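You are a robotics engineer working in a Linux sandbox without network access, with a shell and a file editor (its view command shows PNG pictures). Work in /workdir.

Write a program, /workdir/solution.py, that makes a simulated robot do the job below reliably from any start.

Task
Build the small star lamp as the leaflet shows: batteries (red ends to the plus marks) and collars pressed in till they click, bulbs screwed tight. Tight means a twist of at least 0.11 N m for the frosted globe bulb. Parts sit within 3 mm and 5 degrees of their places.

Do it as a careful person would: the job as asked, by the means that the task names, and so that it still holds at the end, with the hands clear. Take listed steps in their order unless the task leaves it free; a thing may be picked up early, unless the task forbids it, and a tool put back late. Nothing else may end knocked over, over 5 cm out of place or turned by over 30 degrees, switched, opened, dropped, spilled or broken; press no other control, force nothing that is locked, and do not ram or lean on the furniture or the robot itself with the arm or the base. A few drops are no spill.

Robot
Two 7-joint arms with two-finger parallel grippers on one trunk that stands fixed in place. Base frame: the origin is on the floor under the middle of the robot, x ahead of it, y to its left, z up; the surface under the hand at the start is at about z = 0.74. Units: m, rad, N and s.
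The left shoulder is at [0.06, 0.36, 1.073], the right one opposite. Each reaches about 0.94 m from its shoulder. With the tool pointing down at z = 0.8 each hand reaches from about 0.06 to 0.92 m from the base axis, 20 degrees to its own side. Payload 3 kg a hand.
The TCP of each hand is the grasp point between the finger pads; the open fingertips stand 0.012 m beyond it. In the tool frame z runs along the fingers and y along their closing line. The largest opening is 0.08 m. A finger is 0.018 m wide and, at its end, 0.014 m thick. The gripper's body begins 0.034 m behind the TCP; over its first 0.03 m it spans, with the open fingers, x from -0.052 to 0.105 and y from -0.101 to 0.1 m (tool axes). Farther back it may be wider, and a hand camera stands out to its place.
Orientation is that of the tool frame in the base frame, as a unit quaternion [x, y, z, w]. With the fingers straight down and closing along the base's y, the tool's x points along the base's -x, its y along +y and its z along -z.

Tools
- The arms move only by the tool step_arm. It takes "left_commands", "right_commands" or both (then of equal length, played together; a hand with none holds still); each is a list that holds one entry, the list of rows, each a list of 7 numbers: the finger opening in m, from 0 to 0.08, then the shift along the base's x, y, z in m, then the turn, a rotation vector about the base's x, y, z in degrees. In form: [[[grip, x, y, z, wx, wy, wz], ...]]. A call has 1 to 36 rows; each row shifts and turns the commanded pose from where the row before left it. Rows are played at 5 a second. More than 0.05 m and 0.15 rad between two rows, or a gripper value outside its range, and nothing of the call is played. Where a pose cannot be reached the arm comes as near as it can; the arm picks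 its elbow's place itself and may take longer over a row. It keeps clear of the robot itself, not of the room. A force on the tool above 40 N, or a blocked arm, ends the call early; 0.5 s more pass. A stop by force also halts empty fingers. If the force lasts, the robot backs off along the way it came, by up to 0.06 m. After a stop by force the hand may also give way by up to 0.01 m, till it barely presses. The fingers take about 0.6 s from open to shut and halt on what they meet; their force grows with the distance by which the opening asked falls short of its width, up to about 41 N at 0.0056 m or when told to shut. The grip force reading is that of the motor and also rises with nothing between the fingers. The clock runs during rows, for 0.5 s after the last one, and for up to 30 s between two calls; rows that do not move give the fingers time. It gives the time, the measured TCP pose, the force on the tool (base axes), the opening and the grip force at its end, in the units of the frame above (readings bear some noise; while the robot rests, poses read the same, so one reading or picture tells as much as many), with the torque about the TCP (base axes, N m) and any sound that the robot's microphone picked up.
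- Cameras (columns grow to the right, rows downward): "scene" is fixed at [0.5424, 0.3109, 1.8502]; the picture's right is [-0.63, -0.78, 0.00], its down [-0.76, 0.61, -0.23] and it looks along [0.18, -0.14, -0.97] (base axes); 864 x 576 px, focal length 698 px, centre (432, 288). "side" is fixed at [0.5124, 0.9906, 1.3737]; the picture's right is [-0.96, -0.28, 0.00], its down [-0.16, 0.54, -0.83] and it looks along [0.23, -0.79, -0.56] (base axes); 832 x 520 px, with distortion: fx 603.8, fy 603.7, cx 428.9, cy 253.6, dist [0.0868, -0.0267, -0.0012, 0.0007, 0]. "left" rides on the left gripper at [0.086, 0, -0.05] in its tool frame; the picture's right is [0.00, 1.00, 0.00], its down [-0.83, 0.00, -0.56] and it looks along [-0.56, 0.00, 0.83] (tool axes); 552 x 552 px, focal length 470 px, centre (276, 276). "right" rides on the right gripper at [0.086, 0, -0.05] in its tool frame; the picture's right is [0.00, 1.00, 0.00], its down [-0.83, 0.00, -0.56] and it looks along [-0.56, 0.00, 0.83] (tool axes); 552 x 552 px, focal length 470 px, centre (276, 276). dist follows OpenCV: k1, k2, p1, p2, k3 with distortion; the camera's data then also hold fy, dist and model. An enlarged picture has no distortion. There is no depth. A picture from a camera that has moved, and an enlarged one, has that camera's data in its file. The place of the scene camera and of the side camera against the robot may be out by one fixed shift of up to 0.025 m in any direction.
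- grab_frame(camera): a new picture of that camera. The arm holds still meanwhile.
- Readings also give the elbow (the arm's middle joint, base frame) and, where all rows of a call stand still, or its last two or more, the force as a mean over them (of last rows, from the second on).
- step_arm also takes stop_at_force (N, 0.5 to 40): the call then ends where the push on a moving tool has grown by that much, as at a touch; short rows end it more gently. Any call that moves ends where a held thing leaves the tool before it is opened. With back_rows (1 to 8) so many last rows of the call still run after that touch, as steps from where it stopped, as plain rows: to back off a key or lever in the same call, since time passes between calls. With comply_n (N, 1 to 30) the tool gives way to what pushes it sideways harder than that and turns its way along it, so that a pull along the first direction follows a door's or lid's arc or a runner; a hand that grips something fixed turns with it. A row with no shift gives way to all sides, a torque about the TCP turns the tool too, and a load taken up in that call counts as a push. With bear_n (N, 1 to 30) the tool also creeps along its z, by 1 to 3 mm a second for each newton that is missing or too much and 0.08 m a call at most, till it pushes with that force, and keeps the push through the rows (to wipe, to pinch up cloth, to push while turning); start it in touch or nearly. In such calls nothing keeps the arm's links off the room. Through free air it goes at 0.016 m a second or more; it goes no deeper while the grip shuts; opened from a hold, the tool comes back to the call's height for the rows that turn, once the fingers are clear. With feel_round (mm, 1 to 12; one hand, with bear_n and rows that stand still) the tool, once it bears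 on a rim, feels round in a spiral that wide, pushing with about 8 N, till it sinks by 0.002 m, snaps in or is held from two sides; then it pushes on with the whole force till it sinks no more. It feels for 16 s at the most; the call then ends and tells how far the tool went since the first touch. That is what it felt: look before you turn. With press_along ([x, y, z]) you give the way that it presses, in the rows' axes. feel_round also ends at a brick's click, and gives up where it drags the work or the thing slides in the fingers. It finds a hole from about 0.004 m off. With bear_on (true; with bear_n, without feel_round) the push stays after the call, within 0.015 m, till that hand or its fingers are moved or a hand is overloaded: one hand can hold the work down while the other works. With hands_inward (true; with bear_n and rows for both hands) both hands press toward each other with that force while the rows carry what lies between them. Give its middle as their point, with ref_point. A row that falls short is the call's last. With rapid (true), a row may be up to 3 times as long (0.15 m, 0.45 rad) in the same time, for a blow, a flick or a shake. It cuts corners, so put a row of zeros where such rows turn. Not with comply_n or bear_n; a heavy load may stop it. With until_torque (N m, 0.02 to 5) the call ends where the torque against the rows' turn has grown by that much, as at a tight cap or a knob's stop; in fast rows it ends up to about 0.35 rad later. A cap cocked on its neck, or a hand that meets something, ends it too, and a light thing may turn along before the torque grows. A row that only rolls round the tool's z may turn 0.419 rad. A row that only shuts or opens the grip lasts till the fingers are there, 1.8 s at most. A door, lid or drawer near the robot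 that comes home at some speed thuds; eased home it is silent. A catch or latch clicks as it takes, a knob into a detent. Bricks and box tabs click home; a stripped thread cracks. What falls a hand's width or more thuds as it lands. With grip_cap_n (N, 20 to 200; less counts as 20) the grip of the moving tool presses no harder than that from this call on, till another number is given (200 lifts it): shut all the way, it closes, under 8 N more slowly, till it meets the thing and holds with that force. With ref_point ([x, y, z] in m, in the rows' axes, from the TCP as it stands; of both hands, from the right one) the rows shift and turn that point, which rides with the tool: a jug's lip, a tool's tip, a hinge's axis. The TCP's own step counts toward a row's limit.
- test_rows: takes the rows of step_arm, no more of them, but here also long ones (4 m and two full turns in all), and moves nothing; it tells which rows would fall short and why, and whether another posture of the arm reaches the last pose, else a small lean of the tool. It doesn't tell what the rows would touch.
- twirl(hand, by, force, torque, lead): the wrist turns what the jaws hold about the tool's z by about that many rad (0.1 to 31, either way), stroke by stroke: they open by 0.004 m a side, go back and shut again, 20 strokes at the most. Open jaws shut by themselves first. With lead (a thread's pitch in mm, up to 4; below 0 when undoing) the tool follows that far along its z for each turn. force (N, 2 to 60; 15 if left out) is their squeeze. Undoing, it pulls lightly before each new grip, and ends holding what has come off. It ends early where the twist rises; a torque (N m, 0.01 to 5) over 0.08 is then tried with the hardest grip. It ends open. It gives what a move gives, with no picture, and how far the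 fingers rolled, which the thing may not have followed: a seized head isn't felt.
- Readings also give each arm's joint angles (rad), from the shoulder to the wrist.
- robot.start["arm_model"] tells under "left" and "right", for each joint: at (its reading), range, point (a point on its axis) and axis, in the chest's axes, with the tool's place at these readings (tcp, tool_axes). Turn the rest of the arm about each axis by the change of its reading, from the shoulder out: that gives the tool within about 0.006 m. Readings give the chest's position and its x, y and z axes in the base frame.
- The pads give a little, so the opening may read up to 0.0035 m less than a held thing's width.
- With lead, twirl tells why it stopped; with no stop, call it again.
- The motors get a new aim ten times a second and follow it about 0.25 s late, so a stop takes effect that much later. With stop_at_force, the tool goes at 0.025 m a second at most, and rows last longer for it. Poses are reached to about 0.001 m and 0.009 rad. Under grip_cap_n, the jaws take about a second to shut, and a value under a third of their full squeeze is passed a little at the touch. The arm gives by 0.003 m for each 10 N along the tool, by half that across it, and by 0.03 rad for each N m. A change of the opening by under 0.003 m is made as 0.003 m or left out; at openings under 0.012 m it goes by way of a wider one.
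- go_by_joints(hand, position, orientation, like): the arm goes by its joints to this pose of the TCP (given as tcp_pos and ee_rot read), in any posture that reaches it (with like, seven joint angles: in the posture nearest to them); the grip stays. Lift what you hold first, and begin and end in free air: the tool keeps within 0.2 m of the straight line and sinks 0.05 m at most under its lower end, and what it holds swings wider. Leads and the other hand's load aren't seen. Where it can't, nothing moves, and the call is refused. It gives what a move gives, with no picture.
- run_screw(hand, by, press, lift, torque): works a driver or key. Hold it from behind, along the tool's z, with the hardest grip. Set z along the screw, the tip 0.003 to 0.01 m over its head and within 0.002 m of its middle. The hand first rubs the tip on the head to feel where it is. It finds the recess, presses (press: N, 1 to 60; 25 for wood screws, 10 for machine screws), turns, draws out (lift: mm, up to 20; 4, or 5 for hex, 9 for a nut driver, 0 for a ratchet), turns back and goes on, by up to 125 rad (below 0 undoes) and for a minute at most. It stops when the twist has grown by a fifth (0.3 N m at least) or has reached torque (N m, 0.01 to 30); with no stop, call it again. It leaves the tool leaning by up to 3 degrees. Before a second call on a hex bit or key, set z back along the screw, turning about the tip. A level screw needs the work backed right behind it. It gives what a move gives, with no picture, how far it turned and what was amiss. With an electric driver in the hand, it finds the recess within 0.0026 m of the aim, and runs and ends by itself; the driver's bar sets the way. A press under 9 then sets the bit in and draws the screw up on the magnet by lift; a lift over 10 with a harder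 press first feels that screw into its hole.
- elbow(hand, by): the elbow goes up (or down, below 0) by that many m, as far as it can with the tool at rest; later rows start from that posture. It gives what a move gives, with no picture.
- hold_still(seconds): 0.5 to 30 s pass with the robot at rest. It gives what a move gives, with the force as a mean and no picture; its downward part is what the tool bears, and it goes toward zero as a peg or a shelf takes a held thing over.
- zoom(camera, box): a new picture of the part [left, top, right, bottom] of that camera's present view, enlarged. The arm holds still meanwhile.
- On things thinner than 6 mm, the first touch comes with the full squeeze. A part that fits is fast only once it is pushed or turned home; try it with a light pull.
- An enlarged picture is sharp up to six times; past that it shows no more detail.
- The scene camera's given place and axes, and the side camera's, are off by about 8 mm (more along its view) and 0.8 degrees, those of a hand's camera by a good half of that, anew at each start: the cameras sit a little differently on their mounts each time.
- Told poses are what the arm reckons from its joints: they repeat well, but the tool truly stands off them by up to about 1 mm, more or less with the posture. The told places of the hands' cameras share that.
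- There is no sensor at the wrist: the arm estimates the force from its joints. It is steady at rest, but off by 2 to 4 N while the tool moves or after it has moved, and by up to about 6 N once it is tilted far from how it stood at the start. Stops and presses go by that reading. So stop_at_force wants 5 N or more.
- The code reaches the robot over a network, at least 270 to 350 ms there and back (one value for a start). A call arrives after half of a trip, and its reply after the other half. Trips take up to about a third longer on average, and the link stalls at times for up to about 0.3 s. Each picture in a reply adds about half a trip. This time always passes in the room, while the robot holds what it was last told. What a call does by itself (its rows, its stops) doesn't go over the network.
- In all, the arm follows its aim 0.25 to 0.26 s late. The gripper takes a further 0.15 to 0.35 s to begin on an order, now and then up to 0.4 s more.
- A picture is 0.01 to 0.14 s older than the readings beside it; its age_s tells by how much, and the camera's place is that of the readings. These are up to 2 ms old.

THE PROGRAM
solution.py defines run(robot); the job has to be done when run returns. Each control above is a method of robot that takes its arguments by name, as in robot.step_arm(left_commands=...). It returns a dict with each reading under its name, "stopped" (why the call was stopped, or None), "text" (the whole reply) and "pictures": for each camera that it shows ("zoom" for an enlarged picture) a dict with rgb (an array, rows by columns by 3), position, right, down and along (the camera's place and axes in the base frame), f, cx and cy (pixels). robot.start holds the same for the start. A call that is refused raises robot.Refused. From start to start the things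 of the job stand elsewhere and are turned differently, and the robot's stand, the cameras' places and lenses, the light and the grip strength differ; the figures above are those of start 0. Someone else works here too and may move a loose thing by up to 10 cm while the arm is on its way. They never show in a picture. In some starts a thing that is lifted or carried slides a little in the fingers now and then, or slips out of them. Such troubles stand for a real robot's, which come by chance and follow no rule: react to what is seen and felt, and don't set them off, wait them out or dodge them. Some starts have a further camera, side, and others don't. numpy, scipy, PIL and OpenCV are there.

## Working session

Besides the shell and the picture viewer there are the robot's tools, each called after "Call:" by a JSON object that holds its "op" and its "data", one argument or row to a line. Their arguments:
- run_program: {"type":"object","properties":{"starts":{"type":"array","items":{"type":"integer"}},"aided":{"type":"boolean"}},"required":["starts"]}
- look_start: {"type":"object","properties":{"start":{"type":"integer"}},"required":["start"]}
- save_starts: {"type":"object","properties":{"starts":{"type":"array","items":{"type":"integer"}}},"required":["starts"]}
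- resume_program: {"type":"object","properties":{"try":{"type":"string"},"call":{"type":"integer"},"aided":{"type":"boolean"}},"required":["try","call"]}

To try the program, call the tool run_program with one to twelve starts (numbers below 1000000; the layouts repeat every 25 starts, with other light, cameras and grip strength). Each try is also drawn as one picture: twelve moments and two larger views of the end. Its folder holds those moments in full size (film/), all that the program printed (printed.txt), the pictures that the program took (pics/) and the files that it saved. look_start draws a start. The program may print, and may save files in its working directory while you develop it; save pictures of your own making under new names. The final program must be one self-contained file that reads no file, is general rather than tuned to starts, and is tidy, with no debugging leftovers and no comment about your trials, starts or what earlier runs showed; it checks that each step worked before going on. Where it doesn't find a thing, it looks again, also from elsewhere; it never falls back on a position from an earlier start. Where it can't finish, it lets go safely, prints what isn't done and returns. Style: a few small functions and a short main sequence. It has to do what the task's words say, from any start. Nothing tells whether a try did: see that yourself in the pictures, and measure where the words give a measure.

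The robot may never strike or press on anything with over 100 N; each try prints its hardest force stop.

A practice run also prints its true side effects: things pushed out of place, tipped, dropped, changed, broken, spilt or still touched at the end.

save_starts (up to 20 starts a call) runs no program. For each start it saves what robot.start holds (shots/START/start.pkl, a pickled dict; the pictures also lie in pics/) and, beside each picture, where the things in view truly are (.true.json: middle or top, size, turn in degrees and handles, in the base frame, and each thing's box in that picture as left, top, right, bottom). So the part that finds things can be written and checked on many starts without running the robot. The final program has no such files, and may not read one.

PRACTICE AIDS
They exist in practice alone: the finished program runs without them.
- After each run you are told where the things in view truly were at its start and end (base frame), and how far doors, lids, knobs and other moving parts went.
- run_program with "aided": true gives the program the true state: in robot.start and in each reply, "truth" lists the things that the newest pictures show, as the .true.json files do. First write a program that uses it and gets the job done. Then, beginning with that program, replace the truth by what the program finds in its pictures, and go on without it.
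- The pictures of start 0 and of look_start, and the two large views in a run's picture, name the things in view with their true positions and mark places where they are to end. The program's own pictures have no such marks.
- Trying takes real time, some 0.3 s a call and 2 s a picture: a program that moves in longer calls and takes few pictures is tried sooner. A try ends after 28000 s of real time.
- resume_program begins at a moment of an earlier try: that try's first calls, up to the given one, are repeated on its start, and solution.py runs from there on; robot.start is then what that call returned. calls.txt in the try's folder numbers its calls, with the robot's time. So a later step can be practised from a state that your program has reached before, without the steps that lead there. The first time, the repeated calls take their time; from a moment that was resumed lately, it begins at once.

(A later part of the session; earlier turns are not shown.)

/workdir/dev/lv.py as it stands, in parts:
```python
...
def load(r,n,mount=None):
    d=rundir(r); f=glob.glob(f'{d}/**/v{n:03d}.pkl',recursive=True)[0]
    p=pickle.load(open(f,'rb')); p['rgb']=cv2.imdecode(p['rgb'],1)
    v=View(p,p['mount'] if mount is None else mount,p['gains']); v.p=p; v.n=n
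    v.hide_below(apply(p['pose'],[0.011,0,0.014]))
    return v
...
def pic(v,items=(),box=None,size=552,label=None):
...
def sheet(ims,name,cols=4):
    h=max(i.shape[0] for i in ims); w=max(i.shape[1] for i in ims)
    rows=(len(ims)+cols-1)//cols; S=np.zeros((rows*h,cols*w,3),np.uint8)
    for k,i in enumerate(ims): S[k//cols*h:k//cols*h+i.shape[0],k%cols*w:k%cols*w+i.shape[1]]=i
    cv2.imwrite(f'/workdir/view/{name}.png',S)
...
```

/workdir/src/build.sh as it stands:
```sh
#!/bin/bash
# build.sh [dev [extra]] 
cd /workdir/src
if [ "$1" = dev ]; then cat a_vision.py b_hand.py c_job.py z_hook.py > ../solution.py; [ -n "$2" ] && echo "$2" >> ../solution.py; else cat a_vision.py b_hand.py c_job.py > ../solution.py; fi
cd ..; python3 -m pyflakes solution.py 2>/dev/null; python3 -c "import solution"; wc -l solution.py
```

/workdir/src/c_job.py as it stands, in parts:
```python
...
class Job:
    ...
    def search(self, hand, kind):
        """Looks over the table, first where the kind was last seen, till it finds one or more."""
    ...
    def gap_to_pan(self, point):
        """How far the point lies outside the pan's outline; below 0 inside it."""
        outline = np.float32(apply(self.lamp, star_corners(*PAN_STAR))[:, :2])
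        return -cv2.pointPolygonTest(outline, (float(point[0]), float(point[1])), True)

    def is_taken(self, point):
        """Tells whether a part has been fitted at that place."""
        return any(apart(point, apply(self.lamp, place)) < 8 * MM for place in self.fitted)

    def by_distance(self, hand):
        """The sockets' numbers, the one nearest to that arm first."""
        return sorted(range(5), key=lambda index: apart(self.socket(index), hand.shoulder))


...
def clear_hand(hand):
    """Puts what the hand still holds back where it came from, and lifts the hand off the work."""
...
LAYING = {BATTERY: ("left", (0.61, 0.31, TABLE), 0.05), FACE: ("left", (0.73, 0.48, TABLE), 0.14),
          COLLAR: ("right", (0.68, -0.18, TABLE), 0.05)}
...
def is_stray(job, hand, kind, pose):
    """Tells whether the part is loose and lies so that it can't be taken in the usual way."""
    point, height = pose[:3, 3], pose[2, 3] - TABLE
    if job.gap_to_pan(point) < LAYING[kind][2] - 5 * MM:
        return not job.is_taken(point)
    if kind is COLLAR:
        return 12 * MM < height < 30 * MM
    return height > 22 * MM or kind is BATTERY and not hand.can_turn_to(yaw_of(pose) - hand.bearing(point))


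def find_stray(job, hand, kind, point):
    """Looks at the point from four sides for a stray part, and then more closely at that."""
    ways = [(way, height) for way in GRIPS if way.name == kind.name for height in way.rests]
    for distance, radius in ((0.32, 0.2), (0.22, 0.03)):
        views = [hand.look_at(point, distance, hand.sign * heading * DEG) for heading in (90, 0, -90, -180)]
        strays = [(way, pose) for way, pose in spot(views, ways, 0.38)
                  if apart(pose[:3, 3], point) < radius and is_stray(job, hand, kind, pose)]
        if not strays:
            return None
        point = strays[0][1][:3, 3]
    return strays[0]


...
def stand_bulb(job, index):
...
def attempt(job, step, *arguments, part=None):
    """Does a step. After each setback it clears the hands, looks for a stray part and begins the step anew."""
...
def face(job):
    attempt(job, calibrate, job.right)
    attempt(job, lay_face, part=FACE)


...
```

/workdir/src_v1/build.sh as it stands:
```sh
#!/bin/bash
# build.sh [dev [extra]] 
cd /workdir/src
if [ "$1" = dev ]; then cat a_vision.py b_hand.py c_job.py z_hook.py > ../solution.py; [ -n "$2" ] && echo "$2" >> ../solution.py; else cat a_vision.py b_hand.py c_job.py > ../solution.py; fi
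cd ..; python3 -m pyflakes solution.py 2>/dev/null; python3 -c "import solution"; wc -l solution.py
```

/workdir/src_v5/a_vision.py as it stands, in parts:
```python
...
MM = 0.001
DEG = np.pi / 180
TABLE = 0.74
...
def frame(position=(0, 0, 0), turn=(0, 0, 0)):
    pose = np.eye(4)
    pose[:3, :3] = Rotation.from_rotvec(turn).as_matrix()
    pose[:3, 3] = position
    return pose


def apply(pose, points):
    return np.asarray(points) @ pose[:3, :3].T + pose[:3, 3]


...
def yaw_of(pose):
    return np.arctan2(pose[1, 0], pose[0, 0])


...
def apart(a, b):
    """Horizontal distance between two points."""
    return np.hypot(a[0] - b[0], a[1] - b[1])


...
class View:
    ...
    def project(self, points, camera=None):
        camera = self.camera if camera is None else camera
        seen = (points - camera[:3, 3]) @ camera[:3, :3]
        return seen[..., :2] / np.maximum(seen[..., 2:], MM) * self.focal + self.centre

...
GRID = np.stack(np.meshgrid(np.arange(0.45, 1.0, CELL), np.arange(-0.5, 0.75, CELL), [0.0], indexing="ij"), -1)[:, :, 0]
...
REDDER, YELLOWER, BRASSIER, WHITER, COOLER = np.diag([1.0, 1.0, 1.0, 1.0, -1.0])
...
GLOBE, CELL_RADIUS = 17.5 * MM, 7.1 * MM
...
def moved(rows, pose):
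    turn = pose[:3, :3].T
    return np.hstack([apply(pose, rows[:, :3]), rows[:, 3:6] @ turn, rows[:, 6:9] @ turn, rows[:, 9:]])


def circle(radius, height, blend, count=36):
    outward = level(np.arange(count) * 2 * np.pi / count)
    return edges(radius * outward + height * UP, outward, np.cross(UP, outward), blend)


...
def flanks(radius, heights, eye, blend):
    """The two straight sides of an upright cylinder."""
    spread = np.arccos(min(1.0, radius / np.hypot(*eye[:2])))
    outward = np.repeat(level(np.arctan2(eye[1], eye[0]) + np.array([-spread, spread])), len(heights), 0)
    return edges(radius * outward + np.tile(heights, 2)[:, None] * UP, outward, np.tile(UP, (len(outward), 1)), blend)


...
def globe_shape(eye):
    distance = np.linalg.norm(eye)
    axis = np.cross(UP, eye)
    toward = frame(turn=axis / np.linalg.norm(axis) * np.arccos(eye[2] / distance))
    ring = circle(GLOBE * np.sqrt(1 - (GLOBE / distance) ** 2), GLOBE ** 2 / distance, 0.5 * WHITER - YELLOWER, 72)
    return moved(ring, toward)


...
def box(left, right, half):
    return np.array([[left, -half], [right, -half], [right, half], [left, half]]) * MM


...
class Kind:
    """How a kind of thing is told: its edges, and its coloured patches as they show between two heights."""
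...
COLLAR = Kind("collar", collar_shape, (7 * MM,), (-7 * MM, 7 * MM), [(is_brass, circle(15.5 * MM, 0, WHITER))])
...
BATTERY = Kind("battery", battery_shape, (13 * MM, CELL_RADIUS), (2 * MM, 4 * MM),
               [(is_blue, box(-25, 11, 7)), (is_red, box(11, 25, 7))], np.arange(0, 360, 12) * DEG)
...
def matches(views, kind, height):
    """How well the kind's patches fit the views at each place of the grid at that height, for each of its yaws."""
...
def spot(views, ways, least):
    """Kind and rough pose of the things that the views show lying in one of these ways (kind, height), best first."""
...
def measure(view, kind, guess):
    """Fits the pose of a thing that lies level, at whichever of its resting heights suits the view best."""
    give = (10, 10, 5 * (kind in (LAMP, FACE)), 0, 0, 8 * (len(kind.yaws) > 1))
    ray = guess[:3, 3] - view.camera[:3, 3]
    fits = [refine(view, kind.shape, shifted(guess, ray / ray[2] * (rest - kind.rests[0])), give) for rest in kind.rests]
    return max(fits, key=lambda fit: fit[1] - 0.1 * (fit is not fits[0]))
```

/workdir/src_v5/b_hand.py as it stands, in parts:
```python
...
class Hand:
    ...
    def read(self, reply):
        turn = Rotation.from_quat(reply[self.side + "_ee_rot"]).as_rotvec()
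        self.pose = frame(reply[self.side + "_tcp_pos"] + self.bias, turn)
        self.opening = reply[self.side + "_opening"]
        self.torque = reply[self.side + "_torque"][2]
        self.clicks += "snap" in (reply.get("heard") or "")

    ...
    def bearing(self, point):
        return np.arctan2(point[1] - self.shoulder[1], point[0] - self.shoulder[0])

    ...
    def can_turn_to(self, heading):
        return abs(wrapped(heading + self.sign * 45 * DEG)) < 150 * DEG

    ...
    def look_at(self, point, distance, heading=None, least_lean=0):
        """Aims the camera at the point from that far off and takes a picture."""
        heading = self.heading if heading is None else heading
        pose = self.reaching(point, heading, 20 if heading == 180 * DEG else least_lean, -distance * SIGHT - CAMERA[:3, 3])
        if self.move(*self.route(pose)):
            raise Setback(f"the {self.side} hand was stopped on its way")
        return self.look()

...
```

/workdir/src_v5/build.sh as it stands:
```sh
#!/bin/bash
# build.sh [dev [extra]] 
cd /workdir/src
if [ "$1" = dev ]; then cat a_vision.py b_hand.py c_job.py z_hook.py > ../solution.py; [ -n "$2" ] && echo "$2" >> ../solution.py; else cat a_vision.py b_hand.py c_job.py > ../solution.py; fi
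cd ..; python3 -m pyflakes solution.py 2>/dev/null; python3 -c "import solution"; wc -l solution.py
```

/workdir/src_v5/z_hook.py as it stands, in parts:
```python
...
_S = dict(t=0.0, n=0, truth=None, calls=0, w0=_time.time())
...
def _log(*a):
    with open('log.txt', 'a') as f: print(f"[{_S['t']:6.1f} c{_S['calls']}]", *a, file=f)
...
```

```bash
cd /workdir/dev; sed -i "s/    T={}/    T={(0,0,0):dict(name='none',tilt=0)}/" t4.py; time python3 t4.py | cut -c1-130
```

```text
59
_start4 v65 flat 0.35 [ 725. -122.  747.] brass collar (0.724, -0.129, 0.747) 0
_start5 v84 flat 0.43 [ 708. -122.  747.] brass collar (0.708, -0.129, 0.747) 0
_start7 v109 flat 0.59 [ 715. -130.  747.] none (0, 0, 0) 0
_start7 v109 flat 0.58 [ 620. -180.  747.] none (0, 0, 0) 0
_start7 v130 flat 0.52 [ 615. -182.  747.] none (0, 0, 0) 0
_start7 v143 flat 0.69 [663. 110. 777.] none (0, 0, 0) 0
_start7 v143 flat 0.54 [658. 195. 781.] none (0, 0, 0) 0
_start7 v143 edge 0.33 [588. -60. 756.] none (0, 0, 0) 0
_start7 v160 edge 0.35 [623. -67. 756.] battery rest (0.61, -0.057, 0.744) 0
_start7 v168 edge 0.51 [ 868. -227.  786.] frosted globe  (0.871, -0.225, 0.773) 0
_start7 v168 edge 0.49 [ 803. -197.  786.] frosted globe  (0.805, -0.194, 0.773) 0
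_start7 v180 flat 0.78 [ 868. -227.  785.] frosted globe  (0.871, -0.225, 0.773) 0
_start7 v180 edge 0.66 [ 798. -197.  786.] frosted globe  (0.805, -0.194, 0.773) 0
_start7 v180 flat 0.45 [ 865. -160.  785.] frosted globe  (0.868, -0.157, 0.773) 0
_start7 v176 flat 0.78 [ 868. -227.  785.] frosted globe  (0.871, -0.225, 0.773) 0
_start7 v176 edge 0.69 [ 800. -197.  786.] frosted globe  (0.805, -0.194, 0.773) 0
_start7 v176 flat 0.54 [ 865. -157.  785.] frosted globe  (0.868, -0.157, 0.773) 0
_start7 v176 flat 0.47 [ 795. -130.  790.] frosted globe  (0.803, -0.126, 0.773) 0
_start7 v176 flat 0.39 [860. -92. 790.] frosted globe  (0.865, -0.089, 0.773) 0
_start7 v186 edge 0.36 [798. -80. 756.] frosted globe  (0.803, -0.126, 0.773) 0
_start7 v194 flat 0.45 [590. -62. 747.] battery rest (0.61, -0.057, 0.744) 0
_start7 v194 edge 0.37 [623. -52. 756.] battery rest (0.61, -0.057, 0.744) 0
_start7 v202 flat 0.66 [ 868. -227.  785.] frosted globe  (0.871, -0.225, 0.773) 0
_start7 v202 flat 0.45 [ 803. -197.  781.] frosted globe  (0.805, -0.194, 0.773) 0
_start7 v198 flat 0.69 [ 868. -227.  785.] frosted globe  (0.871, -0.225, 0.773) 0
_start7 v198 edge 0.63 [ 800. -195.  786.] frosted globe  (0.805, -0.194, 0.773) 0
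_start7 v198 flat 0.47 [ 865. -157.  785.] frosted globe  (0.868, -0.157, 0.773) 0
_start7 v198 edge 0.38 [ 795. -125.  786.] frosted globe  (0.803, -0.126, 0.773) 0
_start7 v228 edge 0.68 [ 865. -160.  786.] frosted globe  (0.868, -0.157, 0.773) 0
_start7 v228 edge 0.57 [ 800. -132.  786.] frosted globe  (0.803, -0.126, 0.773) 0
_start7 v228 edge 0.54 [863. -95. 786.] frosted globe  (0.865, -0.089, 0.773) 0
_start7 v224 edge 0.64 [865. -92. 786.] frosted globe  (0.865, -0.089, 0.773) 0
_start7 v224 flat 0.44 [ 800. -130.  781.] frosted globe  (0.803, -0.126, 0.773) 0
_start7 v253 flat 0.68 [ 680. -192.  755.] frosted globe  (0.69, -0.192, 0.754) 71
_start7 v249 flat 0.73 [ 678. -192.  755.] frosted globe  (0.69, -0.192, 0.754) 71
_start7 v267 flat 0.59 [ 678. -192.  755.] frosted globe  (0.69, -0.192, 0.754) 71
_start7 v263 flat 0.77 [ 678. -192.  755.] frosted globe  (0.69, -0.192, 0.754) 71
_start7 v263 edge 0.39 [ 808. -245.  756.] frosted globe  (0.806, -0.194, 0.773) 0
real	0m54.688s
user	1m37.992s
sys	0m1.723s
```

```bash
cd /workdir/src; python3 - <<'EOF'
s=open('c_job.py').read()
a=s.index('    point, height = pose[:3, 3], pose[2, 3] - TABLE'); b=s.index('def find_stray')
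s=s[:a]+'''    point, height, gap = pose[:3, 3], pose[2, 3] - TABLE, job.gap_to_pan(pose[:3, 3])
    if job.is_taken(point) or (kind is COLLAR and height > 30 * MM and gap > 12 * MM):
        return False
    turned = kind is BATTERY and not hand.can_turn_to(yaw_of(pose) - hand.bearing(point))
    return turned or gap < LAYING[kind][2] - 5 * MM or height > (12 if kind is COLLAR else 22) * MM


'''+s[b:]
open('c_job.py','w').write(s)
EOF
cat > ../dev/e5.py <<'EOF'
def _run(robot):
    job = Job(robot); attempt(job, find_pan); face(job); attempt(job, draw_near)
    _S['span'] = (0.3, 0.95)
    for index in job.by_distance(job.right)[::-1][1:4]:
        _S['drops'] = dict(bulb=1)
        try: stand_bulb(job, index)
        except Setback: clear_hand(job.right); job.spare.clear()
    _S['drops'] = {}
    hand = job.right
    vs = [hand.look_at(np.array([0.72, -0.02, TABLE]), 0.32, hand.sign * h * DEG) for h in (90, 0, -90, -180)]
    _log('VIEWS', [v.n for v in vs])
EOF
cd ..; src/build.sh dev "$(cat dev/e5.py)"
```

```text
1411 solution.py
```

Call:
{"op": "run_program", "data": {
  "starts": [0,1,2,4,5,7],
  "aided": true
}}

```text
start 0: the program ran to its end; ended at 163 s after 83 calls; force stops 0; side effects: none; picture: runs/036_start0/film.png
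truly, at the start (base frame, m): black star pan middle [0.774, 0.147, 0.762], turned -96.0 degrees; copper star face middle [0.763, 0.485, 0.753], turned -68.0 degrees; blue battery middle [0.598, -0.039, 0.753], turned -92.0 degrees; blue battery middle [0.639, -0.041, 0.753], turned -91.0 degrees; brass collar middle [0.708, -0.045, 0.747], turned -114.0 degrees; brass collar middle [0.727, -0.098, 0.747], turned -84.0 degrees; brass collar middle [0.711, -0.206, 0.747], turned -89.0 degrees; brass collar middle [0.628, -0.132, 0.747], turned -114.0 degrees; brass collar middle [0.76, -0.269, 0.747], turned -68.0 degrees; frosted globe bulb middle [0.876, -0.069, 0.773], turned -89.0 degrees; frosted globe bulb middle [0.877, -0.137, 0.773], turned -89.0 degrees; frosted globe bulb middle [0.878, -0.205, 0.773], turned -89.0 degrees; frosted globe bulb middle [0.812, -0.104, 0.773], turned -89.0 degrees; frosted globe bulb middle [0.813, -0.172, 0.773], turned -89.0 degrees; gingerbread fence middle [0.699, -0.397, 0.77], turned -90.0 degrees; flat-topped fir biscuit middle [0.749, -0.402, 0.785], turned -90.0 degrees
truly, at the end (base frame, m): black star pan middle [0.684, 0.145, 0.762], turned -88.0 degrees; copper star face middle [0.682, 0.145, 0.779], turned -88.0 degrees; blue battery middle [0.598, -0.039, 0.753], turned -92.0 degrees; blue battery middle [0.639, -0.041, 0.753], turned -92.0 degrees; brass collar middle [0.708, -0.045, 0.747], turned -114.0 degrees; brass collar middle [0.727, -0.098, 0.747], turned -84.0 degrees; brass collar middle [0.711, -0.206, 0.747], turned -89.0 degrees; brass collar middle [0.628, -0.132, 0.747], turned -114.0 degrees; brass collar middle [0.76, -0.269, 0.747], turned -68.0 degrees; frosted globe bulb middle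 [0.876, -0.069, 0.773], turned -89.0 degrees; frosted globe bulb middle [0.877, -0.137, 0.773], turned -89.0 degrees; frosted globe bulb middle [0.878, -0.205, 0.773], turned -89.0 degrees; frosted globe bulb middle [0.67, 0.011, 0.754], turned -161.0 degrees; frosted globe bulb middle [0.664, 0.191, 0.784], turned -20.0 degrees; battery rest middle [0.619, -0.04, 0.744], turned -92.0 degrees; bulb stand middle [0.845, -0.138, 0.75], turned -89.0 degrees

start 1: the program ran to its end; ended at 161 s after 85 calls; force stops 0; side effects: none; picture: runs/036_start1/film.png
truly, at the start (base frame, m): black star pan middle [0.786, 0.146, 0.762], turned -77.0 degrees; copper star face middle [0.807, 0.482, 0.753], turned -108.0 degrees; blue battery middle [0.63, -0.057, 0.753], turned -109.0 degrees; blue battery middle [0.669, -0.07, 0.753], turned -109.0 degrees; brass collar middle [0.736, -0.078, 0.747], turned -90.0 degrees; brass collar middle [0.719, -0.125, 0.747], turned -94.0 degrees; brass collar middle [0.707, -0.223, 0.747], turned -82.0 degrees; brass collar middle [0.662, -0.14, 0.747], turned -87.0 degrees; brass collar middle [0.606, -0.193, 0.747], turned -109.0 degrees; frosted globe bulb middle [0.869, -0.071, 0.773], turned -90.0 degrees; frosted globe bulb middle [0.869, -0.139, 0.773], turned -90.0 degrees; frosted globe bulb middle [0.869, -0.207, 0.773], turned -90.0 degrees; frosted globe bulb middle [0.805, -0.105, 0.773], turned -90.0 degrees; frosted globe bulb middle [0.805, -0.173, 0.773], turned -90.0 degrees; battery rest middle [0.65, -0.063, 0.744], turned -109.0 degrees; gingerbread fence middle [0.699, -0.397, 0.77], turned -90.0 degrees
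truly, at the end (base frame, m): black star pan middle [0.7, 0.142, 0.762], turned -85.0 degrees; copper star face middle [0.692, 0.129, 0.78], turned -157.0 degrees; blue battery middle [0.63, -0.057, 0.753], turned -109.0 degrees; blue battery middle [0.669, -0.07, 0.753], turned -109.0 degrees; brass collar middle [0.736, -0.078, 0.747], turned -90.0 degrees; brass collar middle [0.719, -0.125, 0.747], turned -94.0 degrees; brass collar middle [0.707, -0.223, 0.747], turned -82.0 degrees; brass collar middle [0.662, -0.14, 0.747], turned -87.0 degrees; brass collar middle [0.606, -0.193, 0.747], turned -109.0 degrees; frosted globe bulb middle [0.869, -0.071, 0.773], turned -90.0 degrees; frosted globe bulb middle [0.869, -0.139, 0.773], turned -90.0 degrees; frosted globe bulb middle [0.869, -0.207, 0.773], turned -90.0 degrees; frosted globe bulb middle [0.712, -0.062, 0.754], turned -36.0 degrees; frosted globe bulb middle [0.835, 0.126, 0.754], turned -4.0 degrees; battery rest middle [0.65, -0.063, 0.744], turned -109.0 degrees; bulb stand middle [0.837, -0.139, 0.75], turned -90.0 degrees

start 2: the program ran to its end; ended at 183 s after 90 calls; force stops 0; side effects: sl bulb2 on the floor; picture: runs/036_start2/film.png
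truly, at the start (base frame, m): black star pan middle [0.711, 0.135, 0.762], turned -81.0 degrees; copper star face middle [0.784, 0.467, 0.753], turned -94.0 degrees; blue battery middle [0.613, -0.071, 0.753], turned -94.0 degrees; blue battery middle [0.654, -0.074, 0.753], turned -94.0 degrees; brass collar middle [0.716, -0.046, 0.747], turned -86.0 degrees; brass collar middle [0.746, -0.114, 0.747], turned -128.0 degrees; brass collar middle [0.704, -0.233, 0.747], turned -102.0 degrees; brass collar middle [0.597, -0.157, 0.747], turned -108.0 degrees; brass collar middle [0.726, -0.172, 0.747], turned -110.0 degrees; frosted globe bulb middle [0.892, -0.109, 0.773], turned -85.0 degrees; frosted globe bulb middle [0.897, -0.177, 0.773], turned -85.0 degrees; frosted globe bulb middle [0.903, -0.245, 0.773], turned -85.0 degrees; frosted globe bulb middle [0.831, -0.148, 0.773], turned -85.0 degrees; frosted globe bulb middle [0.836, -0.216, 0.773], turned -85.0 degrees; gingerbread fence middle [0.699, -0.397, 0.77], turned -90.0 degrees; battery rest middle [0.634, -0.072, 0.744], turned -94.0 degrees
truly, at the end (base frame, m): black star pan middle [0.679, 0.145, 0.762], turned -85.0 degrees; copper star face middle [0.67, 0.133, 0.779], turned -157.0 degrees; blue battery middle [0.613, -0.073, 0.753], turned -93.0 degrees; blue battery middle [0.654, -0.074, 0.753], turned -94.0 degrees; brass collar middle [0.716, -0.046, 0.747], turned -86.0 degrees; brass collar middle [0.746, -0.114, 0.747], turned -128.0 degrees; brass collar middle [0.704, -0.233, 0.747], turned -102.0 degrees; brass collar middle [0.597, -0.157, 0.747], turned -108.0 degrees; brass collar middle [0.726, -0.172, 0.747], turned -110.0 degrees; frosted globe bulb middle [0.892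, -0.109, 0.773], turned -85.0 degrees; frosted globe bulb middle [0.897, -0.177, 0.773], turned -85.0 degrees; frosted globe bulb middle [0.474, 0.198, 0.014], turned 137.0 degrees; frosted globe bulb middle [0.633, -0.017, 0.754], turned -99.0 degrees; frosted globe bulb middle [0.628, 0.137, 0.784], turned -31.0 degrees; battery rest middle [0.634, -0.073, 0.744], turned -94.0 degrees; bulb stand middle [0.866, -0.179, 0.75], turned -85.0 degrees

start 4: the program ran to its end; ended at 185 s after 91 calls; force stops 0; side effects: none; picture: runs/036_start4/film.png
truly, at the start (base frame, m): black star pan middle [0.792, 0.129, 0.762], turned -92.0 degrees; copper star face middle [0.711, 0.479, 0.753], turned -85.0 degrees; blue battery middle [0.617, -0.067, 0.753], turned -87.0 degrees; blue battery middle [0.659, -0.065, 0.753], turned -87.0 degrees; brass collar middle [0.726, -0.063, 0.747], turned -92.0 degrees; brass collar middle [0.724, -0.129, 0.747], turned -58.0 degrees; brass collar middle [0.737, -0.214, 0.747], turned -105.0 degrees; brass collar middle [0.647, -0.148, 0.747], turned -86.0 degrees; brass collar middle [0.668, -0.198, 0.747], turned -82.0 degrees; frosted globe bulb middle [0.881, -0.093, 0.773], turned -89.0 degrees; frosted globe bulb middle [0.882, -0.161, 0.773], turned -89.0 degrees; frosted globe bulb middle [0.883, -0.229, 0.773], turned -89.0 degrees; frosted globe bulb middle [0.817, -0.128, 0.773], turned -89.0 degrees; frosted globe bulb middle [0.818, -0.196, 0.773], turned -89.0 degrees; gingerbread fence middle [0.699, -0.397, 0.77], turned -90.0 degrees; battery rest middle [0.638, -0.065, 0.744], turned -87.0 degrees
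truly, at the end (base frame, m): black star pan middle [0.684, 0.144, 0.762], turned -90.0 degrees; copper star face middle [0.674, 0.133, 0.78], turned -162.0 degrees; blue battery middle [0.617, -0.067, 0.753], turned -87.0 degrees; blue battery middle [0.659, -0.065, 0.753], turned -87.0 degrees; brass collar middle [0.726, -0.063, 0.747], turned -92.0 degrees; brass collar middle [0.724, -0.129, 0.747], turned -58.0 degrees; brass collar middle [0.737, -0.214, 0.747], turned -105.0 degrees; brass collar middle [0.647, -0.148, 0.747], turned -86.0 degrees; brass collar middle [0.668, -0.198, 0.747], turned -82.0 degrees; frosted globe bulb middle [0.881, -0.093, 0.773], turned -89.0 degrees; frosted globe bulb middle [0.882, -0.161, 0.773], turned -89.0 degrees; frosted globe bulb middle [0.83, -0.127, 0.781], turned 144.0 degrees; frosted globe bulb middle [0.949, 0.065, 0.755], turned 24.0 degrees; frosted globe bulb middle [0.731, 0.133, 0.798], turned -64.0 degrees; battery rest middle [0.638, -0.065, 0.744], turned -87.0 degrees; bulb stand middle [0.85, -0.161, 0.75], turned -89.0 degrees

start 5: the program ran to its end; ended at 173 s after 90 calls; force stops 0; side effects: none; picture: runs/036_start5/film.png
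truly, at the start (base frame, m): black star pan middle [0.747, 0.162, 0.762], turned -90.0 degrees; copper star face middle [0.757, 0.477, 0.753], turned -88.0 degrees; blue battery middle [0.617, -0.033, 0.753], turned -94.0 degrees; blue battery middle [0.658, -0.035, 0.753], turned -93.0 degrees; brass collar middle [0.743, -0.028, 0.747], turned -75.0 degrees; brass collar middle [0.708, -0.129, 0.747], turned -86.0 degrees; brass collar middle [0.745, -0.18, 0.747], turned -87.0 degrees; brass collar middle [0.638, -0.122, 0.747], turned -55.0 degrees; brass collar middle [0.733, -0.25, 0.747], turned -59.0 degrees; frosted globe bulb middle [0.875, -0.068, 0.773], turned -72.0 degrees; frosted globe bulb middle [0.895, -0.133, 0.773], turned -72.0 degrees; frosted globe bulb middle [0.916, -0.198, 0.773], turned -72.0 degrees; frosted globe bulb middle [0.824, -0.12, 0.773], turned -72.0 degrees; frosted globe bulb middle [0.845, -0.185, 0.773], turned -72.0 degrees; gingerbread fence middle [0.699, -0.397, 0.77], turned -90.0 degrees; flat-topped fir biscuit middle [0.749, -0.402, 0.785], turned -90.0 degrees
truly, at the end (base frame, m): black star pan middle [0.68, 0.145, 0.762], turned -90.0 degrees; copper star face middle [0.67, 0.133, 0.779], turned -162.0 degrees; blue battery middle [0.617, -0.033, 0.753], turned -94.0 degrees; blue battery middle [0.658, -0.035, 0.753], turned -93.0 degrees; brass collar middle [0.743, -0.028, 0.747], turned -75.0 degrees; brass collar middle [0.708, -0.129, 0.747], turned -86.0 degrees; brass collar middle [0.745, -0.18, 0.747], turned -87.0 degrees; brass collar middle [0.638, -0.122, 0.747], turned -55.0 degrees; brass collar middle [0.733, -0.25, 0.747], turned -59.0 degrees; frosted globe bulb middle [0.733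, 0.122, 0.785], turned -177.0 degrees; frosted globe bulb middle [0.895, -0.133, 0.773], turned -72.0 degrees; frosted globe bulb middle [0.916, -0.198, 0.773], turned -72.0 degrees; frosted globe bulb middle [0.758, 0.08, 0.732], turned 106.0 degrees; frosted globe bulb middle [0.586, 0.195, 0.784], turned -141.0 degrees; battery rest middle [0.638, -0.033, 0.744], turned -93.0 degrees; bulb stand middle [0.865, -0.143, 0.75], turned -72.0 degrees

start 7: the program ran to its end; ended at 168 s after 89 calls; force stops 0; side effects: none; picture: runs/036_start7/film.png
truly, at the start (base frame, m): black star pan middle [0.734, 0.158, 0.762], turned -86.0 degrees; copper star face middle [0.782, 0.459, 0.753], turned -96.0 degrees; blue battery middle [0.59, -0.063, 0.753], turned -76.0 degrees; blue battery middle [0.63, -0.052, 0.753], turned -75.0 degrees; brass collar middle [0.688, -0.039, 0.747], turned -85.0 degrees; brass collar middle [0.718, -0.135, 0.747], turned -97.0 degrees; brass collar middle [0.706, -0.247, 0.747], turned -85.0 degrees; brass collar middle [0.626, -0.135, 0.747], turned -68.0 degrees; brass collar middle [0.634, -0.245, 0.747], turned -65.0 degrees; frosted globe bulb middle [0.865, -0.089, 0.773], turned -88.0 degrees; frosted globe bulb middle [0.868, -0.157, 0.773], turned -88.0 degrees; frosted globe bulb middle [0.871, -0.225, 0.773], turned -88.0 degrees; frosted globe bulb middle [0.803, -0.126, 0.773], turned -88.0 degrees; frosted globe bulb middle [0.805, -0.194, 0.773], turned -88.0 degrees; battery rest middle [0.61, -0.057, 0.744], turned -76.0 degrees; gingerbread fence middle [0.699, -0.397, 0.77], turned -90.0 degrees
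truly, at the end (base frame, m): black star pan middle [0.679, 0.146, 0.762], turned -87.0 degrees; copper star face middle [0.67, 0.134, 0.779], turned -159.0 degrees; blue battery middle [0.59, -0.063, 0.753], turned -76.0 degrees; blue battery middle [0.63, -0.052, 0.753], turned -75.0 degrees; brass collar middle [0.687, -0.038, 0.747], turned -84.0 degrees; brass collar middle [0.718, -0.135, 0.747], turned -97.0 degrees; brass collar middle [0.706, -0.247, 0.747], turned -85.0 degrees; brass collar middle [0.626, -0.135, 0.747], turned -68.0 degrees; brass collar middle [0.634, -0.245, 0.747], turned -65.0 degrees; frosted globe bulb middle [0.865, -0.089, 0.773], turned -88.0 degrees; frosted globe bulb middle [0.868, -0.157, 0.773], turned -88.0 degrees; frosted globe bulb middle [0.745, -0.021, 0.754], turned 94.0 degrees; frosted globe bulb middle [0.71, 0.036, 0.785], turned -110.0 degrees; frosted globe bulb middle [0.693, 0.15, 0.791], turned 84.0 degrees; battery rest middle [0.61, -0.057, 0.744], turned -76.0 degrees; bulb stand middle [0.836, -0.159, 0.75], turned -88.0 degrees
```

```bash
cd /workdir/dev; grep -h VIEWS ../runs/036_*/log.txt; cat > t5.py <<'EOF'
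from lv import *
import re
ims=[]
for s in (0,1,2,7):
    d=f'/workdir/runs/036_start{s}'; ns=eval(re.search(r'VIEWS (\[.*?\])',open(d+'/log.txt').read()).group(1))
    for n in ns[:3:1]:
        v=load(d,n)
        for t in [t for t in v.p['truth'] if 'globe' in t['name'] and t['tilt']>30][:2]:
            c=v.project(np.array(t['centre'])).astype(int); x,y=np.clip(c-60,0,552-120)
            ims.append(pic(v,box=(x,y,x+120,y+120),size=200,label=f"{s} {t['tilt']} {t['centre'][2]}"))
sheet(ims,'v',6); print([t for t in v.p['truth'] if 'globe' in t['name']][-1])
EOF
python3 t5.py
```

```text
[ 162.8 c83] VIEWS [25, 26, 27, 28]
[ 159.9 c85] VIEWS [26, 27, 28, 29]
[ 182.0 c90] VIEWS [26, 27, 28, 29]
[ 184.4 c91] VIEWS [27, 28, 29, 30]
[ 172.6 c90] VIEWS [26, 27, 28, 29]
[ 167.2 c89] VIEWS [26, 27, 28, 29]
{'name': 'frosted globe bulb', 'centre': [0.693, 0.15, 0.791], 'size': [0.035, 0.035, 0.056], 'yaw': 84.0, 'tilt': 117, 'foot_top_z': [0.761, 0.821]}
```

View /workdir/view/v.png

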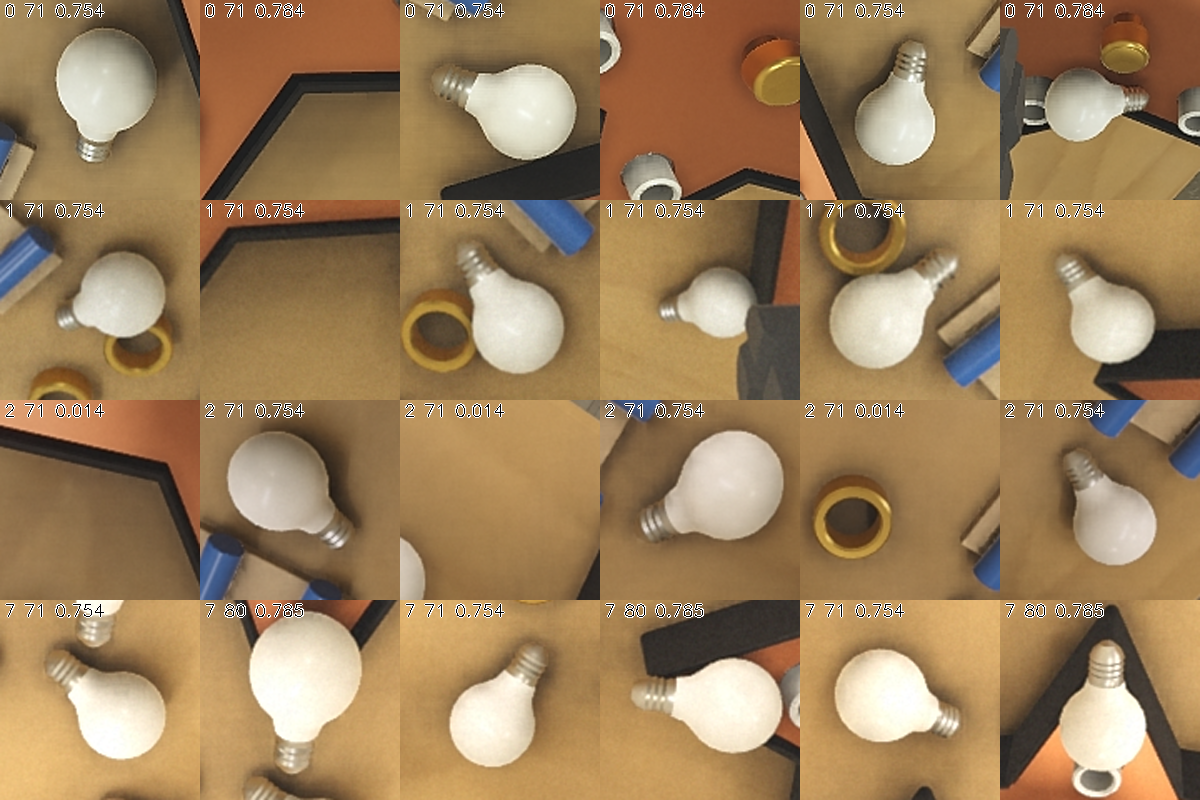

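```bash
cd /workdir/dev; cat > t6.py <<'EOF'
from lv import *
import re
from multiprocessing import Pool
ON_SIDE = frame(turn=(0, -71 * DEG, 0))
def toppled_shape(eye):
    stem = flanks(6.2 * MM, np.linspace(-34, -23, 18) * MM, apply(ON_SIDE.T, eye), 0.5 * WHITER - YELLOWER)
    return np.vstack([globe_shape(eye), moved(stem, ON_SIDE)])
def is_pale(view): return (view.yellow < float(sys.argv[1])) & (view.red < 0.25) & (view.light > 0.5)
TOP = Kind("bulb", toppled_shape, np.array([17.5, 25, 37, 47.5, 55, 62]) * MM, (-6 * MM, 0), [(is_white, circle(GLOBE, 0, WHITER)), (is_pale, box(12, 35, 6.5))], BATTERY.yaws)
ONE = Kind("bulb", toppled_shape, (GLOBE,), TOP.heights, TOP.patches, TOP.yaws)
def tpose(t):
    a=Rotation.from_euler('ZY',[t['yaw'],0],degrees=True)
    return t
def one(s):
    d=f'/workdir/runs/036_start{s}'; ns=eval(re.search(r'VIEWS (\[.*?\])',open(d+'/log.txt').read()).group(1))
    views=[load(d,n) for n in ns]; T={}; out=[f'start {s}']; ims=[]
    for v in views:
        for t in v.p['truth']: T[tuple(t['centre'])]=t
    ways=[(TOP,h) for h in TOP.rests]; scores=np.concatenate([matches(views,k,TABLE+h) for k,h in ways]); seen=set(); found=[]
    for kind,p in spot(views,ways,0.25):
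        mid=apply(p@ON_SIDE,[0,0,-10.5*MM]); k=min(T,key=lambda c:apart(c,mid)); t=T[k]; seen.add(k)
        cell=np.unravel_index(np.linalg.norm(GRID[...,:2]-p[:2,3],axis=2).argmin(),GRID.shape[:2])
        out.append(f"   {scores[:,cell[0],cell[1]].max():.2f} err {((mid-k)*1000).round()} {t['name'][:14]} {k} tilt {t['tilt']}"); found.append((toppled_shape,p))
    out+=[f"   MISSED {k} {t['tilt']}" for k,t in T.items() if k not in seen and 'globe' in t['name'] and t['tilt']>30]
    for v in views:
        for _,g in spot([v],[(ONE,GLOBE)],0.3):
            p,q=measure(v,ONE,g); mid=apply(p@ON_SIDE,[0,0,-10.5*MM]); k=min(T,key=lambda c:apart(c,mid))
            if q>0.6: out.append(f"      v{v.n} q {q:.2f} err {((mid-k)*1000).round(1)} yaw {yaw_of(p)/DEG:.1f} {T[k]['tilt']} {k}")
    return '\n'.join(out), pic(views[1],found,size=460)
if __name__=='__main__':
    cv2.setNumThreads(1)
    with Pool(2) as P: R=P.map(one,(0,1,2,4,5,7))
    print('\n'.join(r[0] for r in R)); sheet([r[1] for r in R],'v',3)
EOF
python3 t6.py 0.38
```

```text
start 0
   0.69 err [-2. -0.  0.] frosted globe  (0.67, 0.011, 0.754) tilt 71
   0.32 err [ 0.  0. 20.] frosted globe  (0.67, 0.011, 0.754) tilt 71
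   0.27 err [-6. -1. 11.] frosted globe  (0.876, -0.069, 0.773) tilt 0
   MISSED (0.664, 0.191, 0.784) 71
      v25 q 0.60 err [ 6.1 15.4  0.1] yaw 39.0 71 (0.67, 0.011, 0.754)
      v26 q 0.72 err [1.1 0.4 0.1] yaw -74.0 71 (0.67, 0.011, 0.754)
      v27 q 0.89 err [0.5 0.4 0.1] yaw -75.9 71 (0.67, 0.011, 0.754)
      v28 q 0.85 err [-0.  -0.1  0.1] yaw -76.4 71 (0.67, 0.011, 0.754)
start 1
   0.64 err [1. 1. 0.] frosted globe  (0.712, -0.062, 0.754) tilt 71
   0.33 err [ 9. -1.  0.] frosted globe  (0.712, -0.062, 0.754) tilt 71
   0.30 err [-7.  8.  0.] frosted globe  (0.712, -0.062, 0.754) tilt 71
   0.26 err [ -1.  16. -19.] frosted globe  (0.869, -0.071, 0.773) tilt 0
   MISSED (0.835, 0.126, 0.754) 71
      v26 q 0.80 err [0.9 0.8 0.1] yaw -117.1 71 (0.712, -0.062, 0.754)
      v27 q 0.70 err [2.1 0.8 0.1] yaw -110.5 71 (0.712, -0.062, 0.754)
      v28 q 0.70 err [1.4 1.  0.1] yaw -112.9 71 (0.712, -0.062, 0.754)
      v28 q 0.70 err [0.9 3.3 0.1] yaw -21.3 71 (0.835, 0.126, 0.754)
      v29 q 0.75 err [0.3 0.9 0.1] yaw -116.7 71 (0.712, -0.062, 0.754)
start 2
   0.69 err [-1. -2.  0.] frosted globe  (0.633, -0.017, 0.754) tilt 71
   0.33 err [-1. -2. 20.] frosted globe  (0.633, -0.017, 0.754) tilt 71
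   MISSED (0.474, 0.198, 0.014) 71
   MISSED (0.628, 0.137, 0.784) 71
      v26 q 0.80 err [-1.2  0.2  0.1] yaw -27.9 71 (0.633, -0.017, 0.754)
      v27 q 0.76 err [-1.   0.4  0.1] yaw -29.6 71 (0.633, -0.017, 0.754)
      v27 q 0.64 err [ 31.7 -13.1 -18.9] yaw -88.6 0 (0.892, -0.109, 0.773)
      v28 q 0.70 err [-1.9  0.9  0.1] yaw -32.4 71 (0.633, -0.017, 0.754)
      v29 q 0.76 err [-1.2  0.4  0.1] yaw -28.1 71 (0.633, -0.017, 0.754)
start 4
   0.28 err [-14.  11.   3.] frosted globe  (0.83, -0.127, 0.781) tilt 117
   0.25 err [ 1. -2.  1.] frosted globe  (0.731, 0.133, 0.798) tilt 0
   MISSED (0.949, 0.065, 0.755) 82
start 5
   0.59 err [ 2.  1. -1.] frosted globe  (0.733, 0.122, 0.785) tilt 79
   0.34 err [ 4.  2. -1.] frosted globe  (0.733, 0.122, 0.785) tilt 79
   0.30 err [-2. -8. -1.] frosted globe  (0.733, 0.122, 0.785) tilt 79
   0.27 err [ -6.  30. -31.] frosted globe  (0.733, 0.122, 0.785) tilt 79
   0.25 err [ -5.  31. -31.] frosted globe  (0.733, 0.122, 0.785) tilt 79
   MISSED (0.758, 0.08, 0.732) 168
   MISSED (0.586, 0.195, 0.784) 71
start 7
   0.69 err [ 1. -0. -1.] frosted globe  (0.71, 0.036, 0.785) tilt 80
   0.68 err [0. 1. 0.] frosted globe  (0.745, -0.021, 0.754) tilt 71
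   0.39 err [-7. 26. -1.] frosted globe  (0.71, 0.036, 0.785) tilt 80
   0.34 err [-0. -1. 20.] frosted globe  (0.745, -0.021, 0.754) tilt 71
   0.32 err [-12.   4.  19.] frosted globe  (0.865, -0.089, 0.773) tilt 0
   0.32 err [-2. -2.  7.] frosted globe  (0.71, 0.036, 0.785) tilt 80
   MISSED (0.693, 0.15, 0.791) 117
      v26 q 0.81 err [-0.7  1.   0.1] yaw 171.9 71 (0.745, -0.021, 0.754)
      v27 q 0.72 err [-0.2  2.2  0.1] yaw 169.5 71 (0.745, -0.021, 0.754)
      v27 q 0.69 err [ 41.   -0.5 -18.9] yaw 20.8 0 (0.868, -0.157, 0.773)
      v28 q 0.81 err [-1.3  0.9  0.1] yaw 175.0 71 (0.745, -0.021, 0.754)
      v29 q 0.78 err [-1.3  0.8  0.1] yaw 172.6 71 (0.745, -0.021, 0.754)
```

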